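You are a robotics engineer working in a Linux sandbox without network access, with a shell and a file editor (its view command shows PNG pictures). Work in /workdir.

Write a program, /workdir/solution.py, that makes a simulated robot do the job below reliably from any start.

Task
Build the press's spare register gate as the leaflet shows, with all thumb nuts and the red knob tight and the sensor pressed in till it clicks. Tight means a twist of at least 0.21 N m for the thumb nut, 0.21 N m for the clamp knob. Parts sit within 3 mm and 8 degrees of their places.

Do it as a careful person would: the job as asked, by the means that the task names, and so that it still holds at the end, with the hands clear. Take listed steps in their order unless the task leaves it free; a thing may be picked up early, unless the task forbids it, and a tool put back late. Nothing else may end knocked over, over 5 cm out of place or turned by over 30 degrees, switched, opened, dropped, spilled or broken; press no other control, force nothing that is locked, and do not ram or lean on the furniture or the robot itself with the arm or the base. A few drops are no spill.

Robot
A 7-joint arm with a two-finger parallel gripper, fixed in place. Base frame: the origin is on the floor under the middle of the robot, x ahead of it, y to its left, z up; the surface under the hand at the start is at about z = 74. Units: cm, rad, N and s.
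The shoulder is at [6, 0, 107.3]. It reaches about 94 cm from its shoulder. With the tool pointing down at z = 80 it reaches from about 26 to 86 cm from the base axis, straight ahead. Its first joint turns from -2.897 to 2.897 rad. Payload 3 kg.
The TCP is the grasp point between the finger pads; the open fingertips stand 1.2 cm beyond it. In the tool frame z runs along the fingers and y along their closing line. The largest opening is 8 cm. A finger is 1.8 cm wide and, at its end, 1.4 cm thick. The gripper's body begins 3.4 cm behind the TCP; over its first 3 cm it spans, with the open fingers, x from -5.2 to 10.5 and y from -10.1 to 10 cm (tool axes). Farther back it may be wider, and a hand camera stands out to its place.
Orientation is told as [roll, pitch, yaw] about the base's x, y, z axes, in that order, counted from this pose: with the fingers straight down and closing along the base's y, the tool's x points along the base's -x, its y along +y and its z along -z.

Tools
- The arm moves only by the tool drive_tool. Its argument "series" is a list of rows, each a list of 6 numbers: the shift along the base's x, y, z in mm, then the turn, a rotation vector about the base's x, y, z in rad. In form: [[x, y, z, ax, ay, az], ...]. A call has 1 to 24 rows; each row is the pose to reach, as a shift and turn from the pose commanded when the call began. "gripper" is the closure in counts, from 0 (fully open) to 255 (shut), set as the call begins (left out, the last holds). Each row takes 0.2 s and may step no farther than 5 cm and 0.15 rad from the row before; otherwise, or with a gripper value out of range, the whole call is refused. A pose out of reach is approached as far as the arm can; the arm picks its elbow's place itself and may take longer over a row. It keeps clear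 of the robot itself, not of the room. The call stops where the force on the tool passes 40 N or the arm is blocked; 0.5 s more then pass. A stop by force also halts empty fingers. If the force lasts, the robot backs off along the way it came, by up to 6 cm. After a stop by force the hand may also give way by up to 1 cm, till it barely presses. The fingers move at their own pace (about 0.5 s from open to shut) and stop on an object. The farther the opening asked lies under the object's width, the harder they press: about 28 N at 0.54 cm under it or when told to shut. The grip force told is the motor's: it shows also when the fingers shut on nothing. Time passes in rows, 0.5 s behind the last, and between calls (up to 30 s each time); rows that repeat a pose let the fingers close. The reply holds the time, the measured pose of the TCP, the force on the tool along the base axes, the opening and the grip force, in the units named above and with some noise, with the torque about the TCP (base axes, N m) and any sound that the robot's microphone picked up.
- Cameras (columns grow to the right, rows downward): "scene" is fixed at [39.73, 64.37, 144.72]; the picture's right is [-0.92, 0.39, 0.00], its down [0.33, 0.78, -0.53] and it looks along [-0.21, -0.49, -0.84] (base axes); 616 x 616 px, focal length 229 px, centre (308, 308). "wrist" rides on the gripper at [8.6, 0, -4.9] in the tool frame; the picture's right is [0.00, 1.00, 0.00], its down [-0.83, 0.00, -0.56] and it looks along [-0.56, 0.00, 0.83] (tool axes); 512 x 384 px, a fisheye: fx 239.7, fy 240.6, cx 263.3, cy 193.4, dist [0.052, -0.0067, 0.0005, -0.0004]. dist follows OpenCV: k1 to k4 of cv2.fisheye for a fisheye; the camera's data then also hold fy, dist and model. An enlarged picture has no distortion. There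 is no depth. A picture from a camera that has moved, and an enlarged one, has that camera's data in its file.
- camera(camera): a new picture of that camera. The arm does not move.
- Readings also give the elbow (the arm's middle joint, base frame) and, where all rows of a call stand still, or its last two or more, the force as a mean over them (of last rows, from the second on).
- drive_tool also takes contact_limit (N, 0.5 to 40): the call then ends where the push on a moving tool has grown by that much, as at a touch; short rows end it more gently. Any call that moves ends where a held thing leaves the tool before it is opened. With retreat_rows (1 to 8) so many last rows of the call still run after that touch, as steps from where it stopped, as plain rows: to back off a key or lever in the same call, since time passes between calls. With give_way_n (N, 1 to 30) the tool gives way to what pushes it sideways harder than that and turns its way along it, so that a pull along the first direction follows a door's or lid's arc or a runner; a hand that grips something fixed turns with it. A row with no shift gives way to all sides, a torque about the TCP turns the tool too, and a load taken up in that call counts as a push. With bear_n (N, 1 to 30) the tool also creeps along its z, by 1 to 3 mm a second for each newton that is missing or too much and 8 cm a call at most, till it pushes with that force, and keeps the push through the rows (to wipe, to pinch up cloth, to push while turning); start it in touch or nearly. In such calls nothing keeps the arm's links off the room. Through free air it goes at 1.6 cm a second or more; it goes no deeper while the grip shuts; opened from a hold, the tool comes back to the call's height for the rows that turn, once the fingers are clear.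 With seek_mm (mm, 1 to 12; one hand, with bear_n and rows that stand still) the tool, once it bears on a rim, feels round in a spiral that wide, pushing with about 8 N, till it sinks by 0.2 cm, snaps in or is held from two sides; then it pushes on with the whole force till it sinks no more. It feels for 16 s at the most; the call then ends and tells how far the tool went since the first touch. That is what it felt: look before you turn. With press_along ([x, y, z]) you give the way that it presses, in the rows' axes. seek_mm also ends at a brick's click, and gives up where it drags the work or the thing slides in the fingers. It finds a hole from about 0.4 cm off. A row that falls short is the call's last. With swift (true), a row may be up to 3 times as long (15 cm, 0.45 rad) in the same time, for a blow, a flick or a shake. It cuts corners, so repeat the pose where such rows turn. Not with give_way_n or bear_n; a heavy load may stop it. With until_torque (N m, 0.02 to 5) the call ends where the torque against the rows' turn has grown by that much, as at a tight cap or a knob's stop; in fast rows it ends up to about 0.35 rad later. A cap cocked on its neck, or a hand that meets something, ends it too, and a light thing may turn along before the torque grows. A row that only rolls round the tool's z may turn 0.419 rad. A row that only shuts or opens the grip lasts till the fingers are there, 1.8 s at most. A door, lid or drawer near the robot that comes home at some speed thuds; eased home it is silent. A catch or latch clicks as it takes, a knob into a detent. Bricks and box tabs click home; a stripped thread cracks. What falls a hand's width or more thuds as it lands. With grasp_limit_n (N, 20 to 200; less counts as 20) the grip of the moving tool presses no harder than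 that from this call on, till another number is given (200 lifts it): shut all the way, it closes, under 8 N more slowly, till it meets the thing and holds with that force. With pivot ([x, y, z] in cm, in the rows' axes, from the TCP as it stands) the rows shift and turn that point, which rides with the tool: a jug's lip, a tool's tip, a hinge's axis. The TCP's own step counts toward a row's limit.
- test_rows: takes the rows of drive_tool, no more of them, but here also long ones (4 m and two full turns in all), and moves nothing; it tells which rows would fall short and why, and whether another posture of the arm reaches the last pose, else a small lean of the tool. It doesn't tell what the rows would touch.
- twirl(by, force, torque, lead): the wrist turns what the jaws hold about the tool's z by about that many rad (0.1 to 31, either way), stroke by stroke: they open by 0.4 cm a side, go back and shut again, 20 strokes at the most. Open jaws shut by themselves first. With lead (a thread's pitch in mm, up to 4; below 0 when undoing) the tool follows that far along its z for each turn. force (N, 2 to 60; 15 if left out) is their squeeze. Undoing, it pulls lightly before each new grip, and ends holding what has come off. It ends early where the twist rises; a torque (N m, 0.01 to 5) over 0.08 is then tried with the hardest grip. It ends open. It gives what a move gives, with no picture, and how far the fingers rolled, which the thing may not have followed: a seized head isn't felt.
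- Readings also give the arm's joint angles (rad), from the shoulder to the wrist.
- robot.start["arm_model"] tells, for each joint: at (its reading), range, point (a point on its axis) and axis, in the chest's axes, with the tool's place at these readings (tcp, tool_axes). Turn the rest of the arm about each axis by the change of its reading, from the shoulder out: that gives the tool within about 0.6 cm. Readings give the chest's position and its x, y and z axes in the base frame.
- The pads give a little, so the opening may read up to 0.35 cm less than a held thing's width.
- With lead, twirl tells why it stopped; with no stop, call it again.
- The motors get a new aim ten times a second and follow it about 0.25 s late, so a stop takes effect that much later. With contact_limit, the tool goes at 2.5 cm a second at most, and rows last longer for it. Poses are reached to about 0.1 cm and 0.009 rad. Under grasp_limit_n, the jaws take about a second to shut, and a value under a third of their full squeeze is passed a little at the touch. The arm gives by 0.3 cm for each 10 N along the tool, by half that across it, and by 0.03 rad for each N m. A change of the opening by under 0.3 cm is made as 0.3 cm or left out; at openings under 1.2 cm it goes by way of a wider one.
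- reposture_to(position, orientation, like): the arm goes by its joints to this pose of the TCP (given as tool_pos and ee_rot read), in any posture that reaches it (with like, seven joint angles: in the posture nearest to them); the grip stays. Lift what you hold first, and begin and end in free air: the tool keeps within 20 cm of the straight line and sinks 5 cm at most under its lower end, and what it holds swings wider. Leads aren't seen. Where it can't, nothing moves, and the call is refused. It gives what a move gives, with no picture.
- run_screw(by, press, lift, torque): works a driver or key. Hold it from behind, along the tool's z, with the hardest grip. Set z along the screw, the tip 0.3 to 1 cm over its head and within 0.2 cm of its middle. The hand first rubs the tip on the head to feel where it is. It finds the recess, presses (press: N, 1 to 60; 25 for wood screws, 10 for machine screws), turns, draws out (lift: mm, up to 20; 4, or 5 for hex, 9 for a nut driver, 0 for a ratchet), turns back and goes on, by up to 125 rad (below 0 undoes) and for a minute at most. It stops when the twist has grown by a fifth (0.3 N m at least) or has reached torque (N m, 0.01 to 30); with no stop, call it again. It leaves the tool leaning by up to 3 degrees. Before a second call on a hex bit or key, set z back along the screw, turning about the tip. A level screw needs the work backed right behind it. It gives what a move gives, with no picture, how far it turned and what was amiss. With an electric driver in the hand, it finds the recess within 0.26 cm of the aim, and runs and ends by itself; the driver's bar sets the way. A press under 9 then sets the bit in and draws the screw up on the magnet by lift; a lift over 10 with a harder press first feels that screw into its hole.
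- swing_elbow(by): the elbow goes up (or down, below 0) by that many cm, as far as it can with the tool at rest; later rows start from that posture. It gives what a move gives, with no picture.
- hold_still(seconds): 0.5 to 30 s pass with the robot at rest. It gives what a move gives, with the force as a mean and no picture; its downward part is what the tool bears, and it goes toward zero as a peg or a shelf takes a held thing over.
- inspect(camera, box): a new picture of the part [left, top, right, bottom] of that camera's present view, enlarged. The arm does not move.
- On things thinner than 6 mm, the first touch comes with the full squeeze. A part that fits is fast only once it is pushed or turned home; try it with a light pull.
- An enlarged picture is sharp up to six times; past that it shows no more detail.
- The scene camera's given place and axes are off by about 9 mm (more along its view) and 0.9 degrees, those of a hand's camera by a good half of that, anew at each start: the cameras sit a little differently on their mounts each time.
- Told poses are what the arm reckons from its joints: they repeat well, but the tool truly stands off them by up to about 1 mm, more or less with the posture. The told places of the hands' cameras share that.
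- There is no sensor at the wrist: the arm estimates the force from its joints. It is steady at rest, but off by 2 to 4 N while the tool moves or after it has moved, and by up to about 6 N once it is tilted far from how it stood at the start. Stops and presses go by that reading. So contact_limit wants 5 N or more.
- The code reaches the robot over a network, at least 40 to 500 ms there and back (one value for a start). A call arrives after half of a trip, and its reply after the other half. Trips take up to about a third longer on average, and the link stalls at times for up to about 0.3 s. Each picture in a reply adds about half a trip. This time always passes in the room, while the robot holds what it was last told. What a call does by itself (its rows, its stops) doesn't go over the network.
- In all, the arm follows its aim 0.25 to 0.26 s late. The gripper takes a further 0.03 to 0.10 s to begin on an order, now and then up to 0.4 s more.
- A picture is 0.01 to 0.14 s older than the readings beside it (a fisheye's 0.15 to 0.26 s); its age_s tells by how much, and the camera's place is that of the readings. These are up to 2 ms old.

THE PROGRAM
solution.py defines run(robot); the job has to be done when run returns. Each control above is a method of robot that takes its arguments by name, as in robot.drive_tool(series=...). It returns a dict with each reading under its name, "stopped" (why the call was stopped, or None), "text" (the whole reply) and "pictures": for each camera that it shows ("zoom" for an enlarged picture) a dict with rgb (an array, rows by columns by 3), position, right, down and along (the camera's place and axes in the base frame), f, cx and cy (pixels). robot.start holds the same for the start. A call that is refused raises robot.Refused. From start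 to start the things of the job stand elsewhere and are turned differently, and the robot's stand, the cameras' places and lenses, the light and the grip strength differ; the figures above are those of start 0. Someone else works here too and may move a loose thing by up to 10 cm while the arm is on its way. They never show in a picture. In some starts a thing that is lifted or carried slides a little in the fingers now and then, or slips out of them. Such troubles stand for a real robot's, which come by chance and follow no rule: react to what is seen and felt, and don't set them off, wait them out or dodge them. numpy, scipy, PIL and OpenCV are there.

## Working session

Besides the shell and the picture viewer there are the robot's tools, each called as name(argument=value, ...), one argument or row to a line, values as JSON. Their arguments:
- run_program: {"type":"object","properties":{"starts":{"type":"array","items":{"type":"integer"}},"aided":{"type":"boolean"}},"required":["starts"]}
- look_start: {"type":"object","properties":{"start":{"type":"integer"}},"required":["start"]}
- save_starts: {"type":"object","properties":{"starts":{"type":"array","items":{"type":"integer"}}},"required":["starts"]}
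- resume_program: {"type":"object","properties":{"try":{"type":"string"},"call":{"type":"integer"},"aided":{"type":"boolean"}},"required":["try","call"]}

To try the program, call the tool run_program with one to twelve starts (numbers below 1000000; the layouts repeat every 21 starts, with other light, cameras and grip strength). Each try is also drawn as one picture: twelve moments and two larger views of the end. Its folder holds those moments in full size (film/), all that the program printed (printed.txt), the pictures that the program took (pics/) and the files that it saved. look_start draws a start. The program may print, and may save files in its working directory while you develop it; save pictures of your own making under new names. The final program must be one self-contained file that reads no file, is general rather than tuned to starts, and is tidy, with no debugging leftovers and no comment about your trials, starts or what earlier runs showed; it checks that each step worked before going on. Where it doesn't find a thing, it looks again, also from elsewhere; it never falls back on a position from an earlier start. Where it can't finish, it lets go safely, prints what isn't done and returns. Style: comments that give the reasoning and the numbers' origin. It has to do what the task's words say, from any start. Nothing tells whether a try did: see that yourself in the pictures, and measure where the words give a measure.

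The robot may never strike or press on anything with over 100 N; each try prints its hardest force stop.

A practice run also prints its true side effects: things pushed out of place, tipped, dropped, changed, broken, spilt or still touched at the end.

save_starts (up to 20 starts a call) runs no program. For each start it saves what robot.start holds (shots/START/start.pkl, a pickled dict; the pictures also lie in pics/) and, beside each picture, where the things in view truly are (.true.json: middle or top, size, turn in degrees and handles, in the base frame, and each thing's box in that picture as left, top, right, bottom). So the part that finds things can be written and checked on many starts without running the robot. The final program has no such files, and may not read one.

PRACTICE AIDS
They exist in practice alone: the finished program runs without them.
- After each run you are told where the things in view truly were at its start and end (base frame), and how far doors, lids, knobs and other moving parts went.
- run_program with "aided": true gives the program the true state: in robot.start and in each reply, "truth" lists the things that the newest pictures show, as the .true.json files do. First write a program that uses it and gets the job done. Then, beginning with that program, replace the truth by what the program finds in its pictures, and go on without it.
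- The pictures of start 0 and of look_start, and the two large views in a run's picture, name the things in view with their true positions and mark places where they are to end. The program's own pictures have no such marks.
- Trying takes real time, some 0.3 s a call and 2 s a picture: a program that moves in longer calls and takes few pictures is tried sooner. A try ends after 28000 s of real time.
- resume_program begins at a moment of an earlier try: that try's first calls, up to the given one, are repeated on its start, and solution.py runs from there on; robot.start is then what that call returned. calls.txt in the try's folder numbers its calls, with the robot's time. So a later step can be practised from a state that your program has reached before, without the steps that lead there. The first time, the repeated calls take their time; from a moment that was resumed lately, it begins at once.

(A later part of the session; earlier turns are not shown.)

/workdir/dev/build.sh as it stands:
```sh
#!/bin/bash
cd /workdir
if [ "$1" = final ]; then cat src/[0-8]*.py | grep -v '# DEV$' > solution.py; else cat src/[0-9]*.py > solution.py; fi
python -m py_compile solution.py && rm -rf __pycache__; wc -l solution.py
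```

```bash
cd /workdir; cat src/70_job.py src/27_seats.py; cat dev/resume.txt; cat dev/opts.txt
```

```text
# ---------------------------------------------------------------- the job
LEAD = 0.125 / (2 * np.pi)      # cm per rad, measured on the studs
TWIST = 0.35                    # N m: the 0.21 asked for, and the error of the arm's reading
# How far over its seat a part is let go: nuts where they meet the thread, the sensor on its catch.
WAITING = {NUT: 0.85, KNOB: 0.85, SENSOR: 0.3}
ATTEMPTS = 8                    # for each step


class Job(Handler):
    def __init__(self, robot):
        super().__init__(robot)
        self.built = {}                 # seat's name: the thing in it
        self.done = set()               # the seats whose parts are also made fast, where they need to be

    def carrier(self, seat):
        return self.scene.base if seat.on is None else self.built[seat.on]

    def goal(self, seat):
        return self.carrier(seat).pose @ seat.pose

    def note_seated(self, seat, thing):
        if seat.kind not in WAITING:    # it lies flat on its seat, whose height is known better than a picture tells
            thing.pose = moved(self.goal(seat), between(self.goal(seat), thing.pose) * (1, 1, 0, 0, 0, 1))
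        thing.seated, self.built[seat.name] = True, thing

    def forget(self, seat):
        """The part counts as loose again."""
        self.built.pop(seat.name).seated = False
        self.done.discard(seat.name)

    def sits(self, seat, thing, pics, home=False):
        """Measures the thing in these pictures, and tells whether they show it in that seat, or right `home`."""
        if not pics:
            return False
        goal, blockers = self.goal(seat), self.scene.blockers(thing)
        pose, support = refit(thing.shape, thing.pose, pics, np.array([0.1, 0.1, 0.07, 0.02, 0.02, 0.02]),
                              (0.25, 0.25, 1.3, 0, 0, 0), blockers)
        x, y, z = apply(pose, thing.shape.middle) - apply(goal, thing.shape.middle)
        colour = self.scene.colour_match(thing.kind, pose, pics, blockers)
        note("sits", seat.name, support, colour, np.array([x, y, z]), between(goal, pose)[3:], truly(Thing(thing.kind, pose)))  # DEV
        show("sits", pics, [Thing(thing.kind, pose)])  # DEV
        high = 0.25 + (0 if home else WAITING.get(seat.kind, 0))
        # The task allows 3 mm and 8 degrees.
        placed = np.hypot(x, y) < 0.3 and -0.3 < z < high and norm(between(goal, pose)[3:5]) < 0.14
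        if support < 0.5 or colour < 0.2 or not placed:
            return False
        thing.pose = pose
        return True

    def confirm(self, seat, thing, pics, home=False):
        """Like sits, but in doubt it looks again from other sides."""
        return self.sits(seat, thing, pics, home) or self.sits(seat, thing, self.examine(thing), home)

    def insert(self, seat):
        """Brings the part in the hand over its seat, lowers it in and lets go."""
        arm, scene, thing, carrier = self.arm, self.scene, self.held, self.carrier(seat)
        self.spot = self.goal(seat)[:3, 3]
        for _ in range(4):
            planner, grip = Planner(arm, scene, thing), self.grip
            if seat.kind in SCREWED:        # this grip only serves at the top of the thread
                price, spin, stroke = planner.arc(shift(z=0.3) @ self.goal(seat), self.width, inv(grip))
            else:
                price, spin = planner.place(self.goal(seat), self.width, inv(grip), arm.tool)
            if price == np.inf:
                raise Trouble(f"the {thing.kind.name} lies badly in the hand")
            self.travel(shift(z=seat.entry + 1.0) @ self.goal(seat) @ spin @ inv(grip))
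            pics = [self.check_grip()]
            if displacement(thing.shape, grip, self.grip) > 0.3:
                continue
            # The seat is measured from where the part was, so that the camera's errors cancel.
            pics.append(arm.picture())
            seen = fit(carrier.shape, carrier.pose, pics, np.array([0.1, 0.1, 0.05, 0.002, 0.002, 0.004]),
                       (0.25, 0.15, 0.08, 0.08), scene.blockers(carrier))[0]
            goal = seen @ seat.pose @ spin
            note("carrier", goal[:3, 3] - (self.goal(seat) @ spin)[:3, 3], between(carrier.pose, seen)[3:])  # DEV
            show("hover", pics, [thing, Thing(carrier.kind, seen)])  # DEV
            arm.glide(shift(z=seat.entry + 0.25) @ goal @ inv(self.grip), 0.3, rest=2)
            if self.lower(shift(z=WAITING.get(seat.kind, 0)) @ goal, 0.2):
                break
        else:
            raise Trouble(f"the {thing.kind.name} does not go in")
        if seat.kind in SCREWED:            # a first stroke under a light push starts it on the thread
            arm.drive(arm.rolls(stroke), bear_n=6)
        self.let_go(0 if seat.kind in SCREWED else 3)
        thing.pose = shift(z=WAITING.get(seat.kind, 0)) @ goal @ inv(spin)
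        if not self.confirm(seat, thing, [arm.picture(thing.middle, min(thing.shape.size / 2 + 2, 9))]):
            raise Trouble(f"the {thing.kind.name} is not in its seat")
        self.note_seated(seat, thing)

    def tighten(self, seat):
        """Runs the nut down stroke by stroke, in the arc that the towers leave free, until it is tight.

        The pads slip round a nut at 0.35 to 0.55 N m, by the grip's strength: more than is asked for,
        and less than harms the thread.  The twist is felt only roughly; so when it has risen three times,
        a last round of strokes turns through all the thread that a picture may still show, and 2 rad more.
        """
        arm, thing, goal = self.arm, self.built[seat.name], self.goal(seat)
        (_, _, z), _, width, _ = HOLDS[thing.kind][0]
        grasp = shift(z=z + 0.55) @ DOWN
        price, spin, stroke = Planner(arm, self.scene, thing).arc(goal, width, grasp)
        if price == np.inf:
            raise Trouble(f"there is no room to turn the {seat.name}")
        start, height = goal @ spin @ grasp, max(thing.pose[2, 3] - goal[2, 3], 0)
        if norm((arm.tool - shift(z=height) @ start)[:3, 3]) > 0.6:
            arm.set_opening(width + 2 * PLAY)
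            self.travel(shift(z=height) @ start)
        rises, turned, ahead, last = 0, 0, 10, False
        while turned < 100:                 # well over twice the thread's length
            back = polar(arm.aim)[3] - polar(start)[3]
            arm.follow(arm.rolls(back) + [shift(z=height) @ start], gripper=counts(width + 2 * PLAY))
            if ahead <= 0 or rises == 3:
                thing.pose = shift(z=height) @ goal
                if not self.sits(seat, thing, [arm.picture(thing.middle, 3)]):
                    self.forget(seat)
                    raise Trouble(f"the {seat.name} is not on its stud")
                height = max(thing.pose[2, 3] - goal[2, 3], 0)
                if last:
                    break
                last, rises = rises == 3 and height < 0.25, rises % 3
                ahead = height / LEAD + 2 if last else 10
            before = arm.tool
            if turned > 10 and height > 0.7:            # it has not taken the thread yet
                arm.set_opening(0)
                arm.drive(arm.rolls(stroke), bear_n=6)
            else:
                arm.drive(arm.rolls(stroke), gripper=255, until_torque=2 * TWIST if last else TWIST)
            rolled, risen = abs(between(before, arm.tool)[5]), "torque" in (arm.stopped or "")
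            if arm.stopped or rises or last: note("  stroke", rolled, (arm.stopped or "")[-75:-40], arm.force, arm.torque[2], arm.opening, height)  # DEV
            rises += risen and not last and height < 0.3 and arm.opening > width - 0.45
            height, turned = max(height - LEAD * rolled, 0), turned + max(rolled, 0.5)
            ahead -= max(rolled, 1.5 * risen)
            start = shift(*0.3 * (arm.tool - start)[:2, 3]) @ start        # the stud pulls the hand to its axis
        arm.set_opening(width + 2 * PLAY)
        note("  tight", int(last), height, turned, stroke)  # DEV
        arm.rise(3)
        if not last or height > 0.25:
            raise Trouble(f"the {seat.name} does not come tight")

    def press(self, seat):
        """Pushes the sensor home with the shut fingertips, a little harder each time until it clicks."""
        arm, thing, goal = self.arm, self.built[seat.name], self.goal(seat)
        grasp = shift(z=thing.shape.high[2] + 1.2) @ DOWN
        price, spin = Planner(arm, self.scene, thing).place(goal, 0, grasp, arm.tool)
        if price == np.inf:
            raise Trouble("the hand cannot get over the sensor")
        tool = goal @ spin @ grasp
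        arm.set_opening(0)
        self.travel(shift(z=0.8) @ tool)
        for push in (14, 23, 31):           # no push fit takes over 30 N
            touched = not arm.glide(shift(z=-1.3) @ tool, 0.08, contact_limit=push)
            note("pressed", push, between(tool, arm.tool), arm.force, arm.sounds)  # DEV
            arm.glide(shift(z=0.8) @ tool, 1.0, rest=1)
            if not touched or any("snap" in sound or "click" in sound for sound in arm.sounds):
                break
        arm.glide(shift(z=3) @ tool, 1.0, rest=2)
        thing.pose = goal
        if not (touched and self.confirm(seat, thing, [arm.picture(thing.middle, 4)], True)):
            self.forget(seat)
            raise Trouble("the sensor did not go home")

    def choose(self, seat):
        """The next move toward that seat, or None if the fingers cannot get at a part for it."""
        arm, scene, goal = self.arm, self.scene, self.goal(seat)
        planners = [Planner(arm, scene, thing) for thing in scene.loose([seat.kind])]
        plan = min(filter(None, (p.carry(p.thing.pose, goal) for p in planners)), key=lambda p: p.price, default=None)
        if plan is None or plan.price > DETOUR:
            plan = next(filter(None, (p.detour(goal) for p in planners)), plan)
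        # First of all, parts are moved that lie on the base, or that this step would shut in.
        later = copy.copy(scene)
        later.things = scene.things + [Thing(seat.kind, goal)]
        for thing in scene.loose():
            near = norm((thing.middle - goal[:3, 3])[:2]) < 12 + seat.kind.shape.size / 2
            if near and not (plan and plan.thing is thing):
                planner, effort = Planner(arm, scene, thing), Planner(arm, later, thing).effort(thing.pose)
                if scene.on_base(thing) or (effort > DETOUR and effort > planner.effort(thing.pose) + 1):
                    if away := planner.cheapest(thing.pose, planner.stages()):
                        return away
        return plan

    def install(self, seat):
        for _ in range(8):
            if seat.name in self.built:
                break
            if not self.scene.loose([seat.kind]):
                raise Lost(f"no {seat.kind.name} is in sight")
            plan = self.choose(seat)
            if plan is None:
                self.dislodge(self.scene.loose([seat.kind])[0])
                continue
            note("plan", plan.thing.kind.name, plan.price, plan.thing.middle, "pitch", np.degrees(np.arccos(-(plan.thing.pose @ plan.grasp)[2, 2])), plan.stage is not None and plan.stage[:3, 3])  # DEV
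            if not self.take(plan):
                continue
            if plan.stage is None:
                self.insert(seat)
            elif not self.set_down(plan.stage):
                self.put_away()
        if seat.name not in self.built:
            raise Trouble(f"no {seat.kind.name} came to lie so that it could be put in")
        self.spot = self.goal(seat)[:3, 3]
        if seat.kind in SCREWED:
            self.tighten(seat)
        if seat.kind is SENSOR:
            self.press(seat)
        self.done.add(seat.name)

    def free_hand(self):
        """Leaves the hand empty and out of touch."""
        self.arm.rise(4, contact_limit=15)
        self.track()
        if thing := self.held:
            if self.arm.empty():
                self.scene.things.remove(thing)
                self.held = None
            else:
                self.put_away()
            self.spot = thing.middle

    def recover(self, seat):
        """After a mishap: frees the hand and finds out where things are now, looking ever more widely."""
        scene, goal = self.scene, self.goal(seat)
        self.free_hand()
        self.arm.set_opening(8)
        if self.spot is not None:
            at_seat = seat.name not in self.built and norm((self.spot - goal[:3, 3])[:2]) < 3
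            if at_seat and scene.missing(seat.kind):
                scene.things.append(Thing(seat.kind, goal))         # it may have fallen into its seat
            for thing in scene.loose():
                if norm((thing.middle - self.spot)[:2]) < 3:
                    pics = self.examine(thing)
                    if at_seat and thing.kind is seat.kind and self.sits(seat, thing, pics):
                        return self.note_seated(seat, thing)
                    self.verify(thing, pics)
            self.look_round(self.spot)
        self.search()

    def persist(self, seat):
        lost = 0
        for attempt in range(ATTEMPTS):
            try:
                if attempt:
                    self.recover(seat)
                return self.install(seat)
            except Trouble as trouble:
                print(f"{seat.name}: {trouble}")
                lost += isinstance(trouble, Lost)
            if lost == 2:               # two full searches have not turned it up
                break
        raise Trouble(f"the {seat.name} failed {attempt + 1} times")

    def review(self):
        """Looks the gate over; tells whether the parts that nothing shuts in are all still in their seats."""
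        middle = apply(self.scene.base.pose, (0, 0, 6))
        self.arm.set_opening(8)
        pics = self.look_at(middle, 30, 16, [(side, 0.25) for side in AROUND])
        for seat in SEATS:
            thing = self.built[seat.name]
            if seat.kind in (FINGER, NUT, SENSOR, PAD, KNOB) and not self.confirm(seat, thing, pics, True):
                print(f"{seat.name}: it is no longer right home")
                self.done.discard(seat.name)
                if not self.sits(seat, thing, pics):
                    self.forget(seat)
        return len(self.done) == len(SEATS)

    def build(self):
        self.survey(self.find_base())
        self.search()
        for _ in range(2):
            for seat in SEATS:
                if seat.name not in self.done:
                    checkpoint(self, seat.name)  # DEV
                    self.persist(seat)
            checkpoint(self, "review")  # DEV
            if self.review():
                break

    def withdraw(self):
        """Puts down whatever the hand still holds, and leaves it well over the gate."""
        arm = self.arm
        try:
            self.free_hand()
        except Exception as trouble:
            print(trouble)
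            if self.held is not None:       # the nearest support is the safest
                self.touch_down(shift(z=self.scene.bench - arm.aim[2, 3]) @ arm.aim)
        arm.rise(max(BENCH + 30 - arm.tool[2, 3], 1), 2.5)


def run(robot):
    job = Job(robot)
    job = resumed(job)  # DEV
    try:
        job.build()
    except Exception as trouble:        # whatever stopped the job, the hand must not be left holding a part
        print(f"Stopped: {trouble}.")
        if not isinstance(trouble, Trouble): import traceback; print(traceback.format_exc()[-900:])  # DEV
    job.withdraw()
    left = [seat.name for seat in SEATS if seat.name not in job.done]
    print(f"Not done: {', '.join(left)}." if left else "The gate is built.")


# ---------------------------------------------------------------- the leaflet's steps
# Each seat: its name, the part, the seat of what carries it (None for the base), the part's pose
# on that, and how far over its seat the part can first touch a stud or a rim.
Seat = collections.namedtuple("Seat", "name kind on pose entry")
ACROSS = turn(z=np.pi / 2)
SIDE_NAMES = ((1, "left"), (-1, "right"))
SEATS = (
    [Seat("head stop bar", BAR, None, shift(6.7, 0, 2.0) @ ACROSS, 2.6)]
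    + [Seat(f"{name} bar nut", NUT, None, shift(6.7, s * 10.8, 3.4), 1.2) for s, name in SIDE_NAMES]
    + [Seat(f"stop finger {k + 1}", FINGER, "head stop bar", shift(x), 1.4) for k, x in enumerate(SLOTS)]
    + [Seat("drive roller", DRIVE, None, shift(z=2.4) @ ON_SIDE, 5.4),
       Seat("pinch roller", PINCH, None, shift(z=4.8) @ ON_SIDE, 3.0)]
    + [Seat(f"{name} block", BLOCK, None, shift(0, s * 10.9, 5.4), 1.8) for s, name in SIDE_NAMES]
    + [Seat(f"{name} spring", SPRING, f"{name} block", shift(z=3.4), 1.2) for _, name in SIDE_NAMES]
    + [Seat("bridge bar", BRIDGE, None, shift(z=10.9) @ ACROSS, 2.4)]
    + [Seat(f"{name} bridge nut", NUT, None, shift(0, s * 13.1, 12.1), 1.2) for s, name in SIDE_NAMES]
    + [Seat("sheet sensor", SENSOR, "bridge bar", shift(0, 3.8, -1.8), 3.0),
       Seat("jogger pad", PAD, None, shift(-8.1, 11.4, 3.6), 1.3),
       Seat("side guide", GUIDE, None, shift(-8.1, -11.4, 3.6), 2.7),
       Seat("clamp knob", KNOB, None, shift(-10.3, -11.4, 5.0), 1.3)])
SCREWED = (NUT, KNOB)
COUNTS = collections.Counter(seat.kind for seat in SEATS)
/workdir/runs/044_start47/state308.pkl
dict(until_torque=0.7, contact_limit=15)
```

```bash
cd /workdir; dev/build.sh final; python dev/lint.py; awk 'length>120' solution.py | wc -l; grep -n -i "DEV\b\|note(\|show(\|truly\|checkpoint\|resumed\|open(" solution.py | head; cp -r src dev/src_048
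```

```text
2261 solution.py
attrs never read set()
globals never read ['_']
0
```

```bash
cd /workdir; cat src/10_geom.py src/20_shapes.py src/25_models.py
```

```text
# ---------------------------------------------------------------- poses (4 x 4, cm)
norm = np.linalg.norm


def unit(v):
    return np.asarray(v, float) / norm(v)


def wrap(a, period=2 * np.pi):
    return (a + period / 2) % period - period / 2


def shift(x=0.0, y=0.0, z=0.0):
    T = np.eye(4)
    T[:3, 3] = x, y, z
    return T


def turn(x=0.0, y=0.0, z=0.0):
    """The turn with this rotation vector."""
    T = np.eye(4)
    T[:3, :3] = cv2.Rodrigues(np.array([x, y, z], float))[0]
    return T


def nudge(v):
    """Three shifts and a rotation vector as a pose."""
    return shift(*v[:3]) @ turn(*v[3:6])


def inv(T):
    out = np.eye(4)
    out[:3, :3] = T[:3, :3].T
    out[:3, 3] = -T[:3, :3].T @ T[:3, 3]
    return out


def apply(T, pts):
    return np.asarray(pts, float) @ T[:3, :3].T + T[:3, 3]


def rotvec(T):
    return Rotation.from_matrix(T[:3, :3]).as_rotvec()


def yaw_of(T):
    return np.arctan2(T[1, 0], T[0, 0])


def between(A, B):
    """The shift and the turn, both in the robot's axes, that take pose A to pose B."""
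    return np.r_[B[:3, 3] - A[:3, 3], rotvec(B @ inv(A))]


def moved(T, v):
    return shift(*(T[:3, 3] + v[:3])) @ turn(*v[3:6]) @ shift(*-T[:3, 3]) @ T


def line(A, B, step, angle=0.12):
    """Poses from A (left out) straight to B, at most `step` and `angle` apart."""
    v = between(A, B)
    n = int(max(1, np.ceil(norm(v[:3]) / step), np.ceil(norm(v[3:]) / angle)))
    return [moved(A, v * k / n) for k in range(1, n + 1)]


# ---------------------------------------------------------------- shapes and their outlines
class Shape:
    """Boxes, round rods and marks on upward faces, in a thing's own frame."""

    def __init__(self, boxes=(), rods=(), rings=(), lines=(), hidden=(), slack=-0.02, bevel=0.0):
        self.boxes = [np.array(b, float).reshape(3, 2) for b in boxes]    # x0 x1 y0 y1 z0 z1
        self.rods = [tuple(map(float, r)) for r in rods]                  # x y radius z0 z1
        self.rings = list(rings)                                          # x y z radius
        self.lines = [np.array(l, float).reshape(2, 3) for l in lines]    # both ends
        self.hidden = [np.array(b, float).reshape(3, 2) for b in hidden]  # hide things, show no edges
        self.slack = slack                                                # margin when it hides others
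        self.bevel = bevel                                                # radius of the boxes' edges
        self.solids = np.array(self.boxes + self.hidden
                               + [[(x - r, x + r), (y - r, y + r), (z0, z1)] for x, y, r, z0, z1 in self.rods])
        self.low, self.high = self.solids[:, :, 0].min(0), self.solids[:, :, 1].max(0)
        self.middle = (self.low + self.high) / 2
        self.size = norm(self.high - self.low)

    def outline(self, eye, step):
        """Points about `step` apart, and their tangents, on the edges that face the eye."""
        pts, tans, insets = ([np.zeros((0, 3))] for _ in range(3))      # no edge faces an eye inside the shape

        def edge(a, b, inset=(0, 0, 0)):
            n = max(2, int(round(norm(b - a) / step)))
            pts.append(a + np.outer((np.arange(n) + 0.5) / n, b - a))
            tans.append(np.tile(unit(b - a), (n, 1)))
            insets.append(np.tile(inset, (n, 1)))

        def ring(x, y, z, r, whole):
            n = max(10, int(round(2 * np.pi * r / step)))
            a = (np.arange(n) + 0.5) * 2 * np.pi / n
            c, s = np.cos(a), np.sin(a)
            keep = np.full(n, True) if whole else (eye[0] - x) * c + (eye[1] - y) * s > r
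            pts.append(np.c_[x + r * c, y + r * s, np.full(n, z)][keep])
            tans.append(np.c_[-s, c, 0 * c][keep])
            insets.append(0 * tans[-1])

        for box, k, ends in itertools.product(self.boxes, range(3), ([0, 0], [0, 1], [1, 0], [1, 1])):
            faces, outward = [(k + 1) % 3, (k + 2) % 3], 2 * np.array(ends) - 1
            a, b, inset = np.zeros((3, 3))
            a[faces] = b[faces] = box[faces, ends]
            a[k], b[k] = box[k]
            ahead = (eye - a)[faces] * outward
            if ahead.max() > 0:
                # A rounded edge shows at its middle, or where the line of sight grazes it.
                inset[faces] = self.bevel * outward * (unit((1, 1) if ahead.min() > 0 else np.abs(ahead[::-1])) - 1)
                edge(a, b, inset)
        for x, y, r, z0, z1 in self.rods:
            ring(x, y, z1, r, eye[2] > z1)
            ring(x, y, z0, r, eye[2] < z0)
            away = np.hypot(eye[0] - x, eye[1] - y)
            if away > 1.05 * r:
                for side in (-1, 1):
                    a = np.arctan2(eye[1] - y, eye[0] - x) + side * np.arccos(r / away)
                    edge(np.array([x + r * np.cos(a), y + r * np.sin(a), z0]),
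                         np.array([x + r * np.cos(a), y + r * np.sin(a), z1]))
        for x, y, z, r in self.rings:
            if eye[2] > z:
                ring(x, y, z, r, True)
        for a, b in self.lines:
            if eye[2] > min(a[2], b[2]):
                edge(a, b)
        seen = ~self.hides(np.vstack(pts), eye)
        return (np.vstack(pts) + np.vstack(insets))[seen], np.vstack(tans)[seen]

    def hides(self, pts, eye, grow=-0.02):
        """Which of the points lie behind the shape, grown by `grow`, for this eye."""
        d = eye - pts
        d = np.where(np.abs(d) < 1e-9, 1e-9, d)
        hit = np.zeros(len(pts), bool)
        for box in self.boxes + self.hidden:
            t0, t1 = (box[:, 0] - grow - pts) / d, (box[:, 1] + grow - pts) / d
            hit |= np.maximum(np.minimum(t0, t1).max(1), 0) < np.minimum(np.maximum(t0, t1).min(1), 1)
        a = (d[:, :2] ** 2).sum(1)
        for x, y, r, z0, z1 in self.rods:
            o = pts[:, :2] - (x, y)
            mid = -(o * d[:, :2]).sum(1) / a
            half = np.sqrt(np.maximum(mid ** 2 - ((o ** 2).sum(1) - (r + grow) ** 2) / a, 0))
            t0, t1 = (z0 - grow - pts[:, 2]) / d[:, 2], (z1 + grow - pts[:, 2]) / d[:, 2]
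            hit |= (np.maximum(np.maximum(mid - half, np.minimum(t0, t1)), 0)
                    < np.minimum(np.minimum(mid + half, np.maximum(t0, t1)), 1))
        return hit

    def distance(self, pts):
        """How far each point is from the shape; below zero inside."""
        best = np.full(len(pts), np.inf)
        for box in self.boxes + self.hidden:
            out = np.abs(pts - box.mean(1)) - (box[:, 1] - box[:, 0]) / 2
            best = np.minimum(best, norm(np.maximum(out, 0), axis=1) + np.minimum(out.max(1), 0))
        for x, y, r, z0, z1 in self.rods:
            side, end = np.hypot(pts[:, 0] - x, pts[:, 1] - y) - r, np.abs(pts[:, 2] - (z0 + z1) / 2) - (z1 - z0) / 2
            best = np.minimum(best, np.hypot(np.maximum(side, 0), np.maximum(end, 0))
                              + np.minimum(np.maximum(side, end), 0))
        return best

    @functools.cache
    def skin(self, step):
        """Points on the surface, at most `step` apart."""
        def ticks(a, b):
            return np.linspace(a, b, int(np.ceil((b - a) / step)) + 1)

        pts = []
        for box in self.boxes + self.hidden:
            grid = np.stack(np.meshgrid(*(ticks(*ends) for ends in box)), -1).reshape(-1, 3)
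            pts.append(grid[((grid == box[:, 0]) | (grid == box[:, 1])).any(1)])
        for x, y, r, z0, z1 in self.rods:
            for radius in ticks(0, r):
                a = np.linspace(0, 2 * np.pi, max(8, int(8 * radius / step)), endpoint=False)
                pts += [np.c_[x + radius * np.cos(a), y + radius * np.sin(a), 0 * a + z]
                        for z in (ticks(z0, z1) if radius == r else (z0, z1))]
        pts = np.unique(np.vstack(pts), axis=0)
        return pts[self.distance(pts) > -0.01]


def rectangle(x0, x1, y0, y1, z):
    c = [(x0, y0, z), (x1, y0, z), (x1, y1, z), (x0, y1, z)]
    return [(c[k], c[(k + 1) % 4]) for k in range(4)]


# ---------------------------------------------------------------- the things of the job
# All sizes were measured by fitting these outlines to enlarged pictures from several sides.
# The gate's frame: origin on the bench midway between the towers, x from the feed table
# (front) to the rear table, y to the left.
SIDES = (1, -1)


def span(side, a, b):
    return sorted((side * a, side * b))


def tower_top(s):
    """The T-shaped opening: a 1.8 cm pocket for the block and a 1.3 cm slot for the shafts."""
    half = [(0.65, 9.5), (0.65, 10.0), (0.9, 10.0), (0.9, 11.8)]
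    path = [(x, s * y, 7.2) for x, y in half] + [(-x, s * y, 7.2) for x, y in half[::-1]]
    return list(zip(path, path[1:]))


BASE = Shape(
    boxes=[(-12.5, 9.1, -15, 15, 0, 0.6), (-12.5, -3.1, -14, 14, 0.6, 3.6), (3.5, 9.1, -14, 14, 0.6, 2.0)]
    + [(-1.5, 1.5, *span(s, 9.5, 14), 0.6, 7.2) for s in SIDES],
    rods=[(-10.3, -11.4, 0.3, 3.6, 6.3), (-5.9, -11.4, 0.28, 3.6, 5.0),
          (-9.5, 11.4, 0.28, 3.6, 4.9), (-6.7, 11.4, 0.28, 3.6, 4.9)]
    + [r for s in SIDES for r in ((6.7, s * 10.8, 0.3, 2.0, 4.6), (0, s * 13.1, 0.7, 7.2, 10.9),
                                  (0, s * 13.1, 0.3, 10.9, 13.3))],
    lines=[((-12.5, y, 3.6), (-3.1, y, 3.6)) for y in (-6.2, -3.8, 3.8, 6.2)] + tower_top(1) + tower_top(-1),
    hidden=[(-2.9, -0.5, *span(s, 15, 17.4), 0, 0.75) for s in SIDES])


UPRIGHT, FLIPPED, ON_SIDE, ON_END = np.eye(4), turn(x=np.pi), turn(x=np.pi / 2), turn(y=np.pi / 2)


class Kind:
    """A sort of thing: its shape, its colour and the ways it can rest.

    colour is the mean and the spread of its tones against the bench's (see Picture.tones).
    spins is how often it looks the same in a turn about its own z; 0 stands for round.
    """

    def __init__(self, name, shape, colour, spins, rests=(UPRIGHT,)):
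        self.name, self.shape, self.spins = name, shape, spins
        self.colour = np.array(colour, float).reshape(2, 3)
        self.cores = [Shape(boxes=[box]) for box in shape.boxes] or [Shape(rods=shape.rods[:1])]    # of that colour
        self.rests = []                 # each with its middle over the origin and its foot at z = 0
        for rest in rests:
            pts = apply(rest, shape.skin(0.5))
            self.rests.append(shift(*-(pts.min(0) + pts.max(0))[:2] / 2, -pts[:, 2].min()) @ rest)
        self.bench_rests = list(self.rests)

    def yaws(self, rest, step):
        """The turns about the vertical that look different in that rest, `step` cm apart at its ends."""
        if abs(rest[2, 2]) > 0.9:
            period = 2 * np.pi / self.spins if self.spins else 0
        else:
            period = 2 * np.pi if self in (SENSOR, BLOCK, LEAFLET) else np.pi
        n = max(1, int(np.ceil(period * self.shape.size / step)))
        return np.arange(n) * period / n

    def likeness(self, tones):
        return np.exp(-0.5 * (((tones - self.colour[0]) / self.colour[1]) ** 4).sum(-1))


STEEL = (0.2, -0.03, -0.13, 1.0, 0.16, 0.07)
WOOD = (0.0, -0.72, -0.05, 0.8, 0.28, 0.1)
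LONG = 10                               # bars and rollers measure over 20 cm, the other parts under 9
SLOTS = (-6, -2, 2, 6)
ROLLER = Shape(rods=[(0, 0, 1.2, -8, 8), (0, 0, 0.6, 8, 11.6), (0, 0, 0.6, -11.6, -8)])

BAR = Kind("head stop bar", Shape(
    boxes=[(-12.4, 12.4, -1.4, 1.4, 0, 1.4)], rings=[(s * 10.8, 0, 1.4, 0.44) for s in SIDES],
    lines=[l for x in SLOTS for l in rectangle(x - 1.04, x + 1.04, -0.44, 0.44, 1.4)]), STEEL, 2, (UPRIGHT, ON_SIDE))
FINGER = Kind("stop finger", Shape(boxes=[(-1, 1, -0.4, 0.4, 0, 4)], bevel=0.08),       # black, but it mirrors wood
              (-1.1, -0.4, -0.08, 0.65, 0.65, 0.15), 2, (UPRIGHT, ON_SIDE, ON_END))
NUT = Kind("thumb nut", Shape(rods=[(0, 0, 1.3, 0.4, 1.6), (0, 0, 0.75, 0, 0.4)], rings=[(0, 0, 1.6, 0.47)]),
           (-0.6, -0.03, -0.13, 1.3, 0.2, 0.08), 0, (UPRIGHT, ON_SIDE, FLIPPED))
DRIVE = Kind("drive roller", ROLLER, (-0.15, -1.42, -0.03, 0.7, 0.35, 0.15), 0, (ON_END,))
PINCH = Kind("pinch roller", ROLLER, (-1.0, -0.06, -0.12, 0.6, 0.25, 0.1), 0, (ON_END,))
BLOCK = Kind("bearing block", Shape(boxes=[(-0.84, 0.84, -0.84, 0.84, 0, 3.4)], rods=[(0, 0, 0.3, 3.4, 4.3)],
                                    hidden=[(-0.15, 0.15, -0.15, 0.15, 4.3, 4.5)], bevel=0.08),
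             (0, -0.45, 0.02, 0.9, 0.28, 0.15), 4, (UPRIGHT, ON_SIDE))
SPRING = Kind("pinch spring", Shape(rods=[(0, 0, 0.8, 0, 2.0)], rings=[(0, 0, 2.0, 0.39)]),
              (-0.3, 0.8, -0.17, 0.9, 0.5, 0.15), 0, (UPRIGHT, ON_SIDE))
BRIDGE = Kind("bridge bar", Shape(
    boxes=[(-14.6, 14.6, -1.2, 1.2, 0, 1.2), (-1.35, 1.35, 1.2, 5.2, 0, 1.2)],
    rings=[(s * 13.1, 0, 1.2, 0.46) for s in SIDES] + [(0, 3.8, 1.2, 0.68)]), (0.2, -1.05, 0.17, 0.8, 0.45, 0.15), 1)
SENSOR = Kind("sheet sensor", Shape(rods=[(0, 0, 1.1, 3.0, 5.38), (0, 0, 0.54, 0.05, 3.0)],
                                    hidden=[(-0.2, 0.2, -0.2, 0.2, 5.38, 5.55)]),
              (0, -1.5, 0.35, 0.8, 0.55, 0.25), 0, (ON_END, FLIPPED))
PAD = Kind("jogger pad", Shape(boxes=[(-2.5, 2.5, -0.9, 0.9, 0, 2.2)], rings=[(s * 1.4, 0, 2.2, 0.35) for s in SIDES],
                               bevel=0.08), STEEL, 2, (UPRIGHT, ON_SIDE, ON_END))
GUIDE = Kind("side guide", Shape(boxes=[(-3.8, 3.8, -1.18, 1.18, 0, 1.4)], bevel=0.08,
                                 rings=[(s * 2.2, 0, 1.4, 0.38) for s in SIDES]), STEEL, 2, (UPRIGHT, ON_SIDE))
KNOB = Kind("clamp knob", Shape(rods=[(0, 0, 1.5, 0.48, 1.6), (0, 0, 0.75, 0, 0.48)], rings=[(0, 0, 1.6, 0.405)]),
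            (-0.3, -1.0, -0.5, 0.9, 0.45, 0.22), 0, (UPRIGHT, ON_SIDE, FLIPPED))

RACK = Kind("rack", Shape(
    boxes=[(-11, 11, -5, 5, 0, 1.8)], rings=[(-7, 2.8, 1.8, 0.67)],
    lines=[l for x in (2.8, 8.4) for l in rectangle(x - 0.93, x + 0.93, 1.87, 3.73, 1.8)]), WOOD, 1)
RACK_SEATS = [shift(x, -2.8, 0.6) for x in (-8.4, -2.8, 2.8, 8.4)]
CRADLE = Kind("cradle", Shape(
    boxes=[(-11, 11, -5, 5, 0, 0.6)]
    + [(*span(s, 9.6, 11), *y, 0.6, 3.0) for s in SIDES for y in ((-5, -3.65), (-2.35, 2.35), (3.65, 5))]), WOOD, 2)
CRADLE.cores = CRADLE.cores[:1]
for roller in DRIVE, PINCH:
    roller.rests.insert(0, shift(z=2.6) @ ON_END)       # in the cradle's notches
# An A3 board that leans back at 60 degrees, its lower edge 0.7 cm over the bench.
LEAFLET = Kind("leaflet", Shape(boxes=[(0, 29.7, -21, 21, -0.4, 0)], slack=0.8), (0.4, -0.12, -0.1, 0.6, 0.16, 0.07), 1)
LEAFLET.rests = [shift(z=0.7) @ turn(y=-np.pi / 3)]
LEAFLET.cores = [Shape(boxes=[(0, 4, -21, 21, -0.4, 0)])]    # seen from above, only its foot lies where it seems to
STAND = Kind("stand", Shape(boxes=[(0, 20, -21.3, 21.3, -1, 0.4)], slack=0.3), STEEL, 1)      # the plate under it
GATE = Kind("base", BASE, STEEL, 1)
FIXTURES = (GATE, RACK, CRADLE)


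# ---------------------------------------------------------------- the hand, in the tool's frame
# From the task's figures, and from side views in the scene camera.
DOWN = np.diag([-1.0, 1, -1, 1])        # the tool's pose at zero roll, pitch and yaw
CAMERA = shift(8.6, 0, -4.9)            # its axes: right, down, along
CAMERA[:3, :3] = np.array([(0, 1, 0), (-0.8267, 0, -0.5627), (-0.5627, 0, 0.8267)]).T
PALM = [(-2.1, 2.1, -10.2, 10.2, -5.5, -3.4), (-3.0, 3.0, -10.4, 10.4, -11, -5.5), (-5.2, -2.5, -2, 2, -8.4, -4.5),
        (7.2, 11.1, -1.7, 1.7, -8.3, -4.7), (3, 8, -0.6, 0.6, -10, -7)]          # the last two: camera and bracket
WRIST = Shape(boxes=[(-6, 8, -9, 9, -15.5, -10)], rods=[(0, 0, 14, -28, -15.5)])


def finger_boxes(opening):
    h = opening / 2
    return [box for s in SIDES for box in ((-0.9, 0.9, *span(s, h, h + 1.4), -0.7, 1.2),
                                           (-1.0, 1.0, *span(s, h + 0.6, h + 2.1), -1.4, -0.7),
                                           (-1.05, 1.05, *span(s, h + 1.2, h + 2.75), -3.4, -1.4))]


@functools.cache
def hand_shape(opening):
    """As much of the hand as its camera can see."""
    return Shape(hidden=finger_boxes(opening) + PALM[:1], slack=0.15)


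@functools.cache
def hand_points(opening):
    """Points on the hand, close enough that no stud fits between those that come near one."""
    palm = Shape(boxes=PALM)
    near = palm.skin(0.55)
    return np.vstack([Shape(boxes=finger_boxes(opening)).skin(0.5), near[near[:, 2] > -6.2] + (0, 0, 0.2),
                      palm.skin(1.6), WRIST.skin(4.0)])
```

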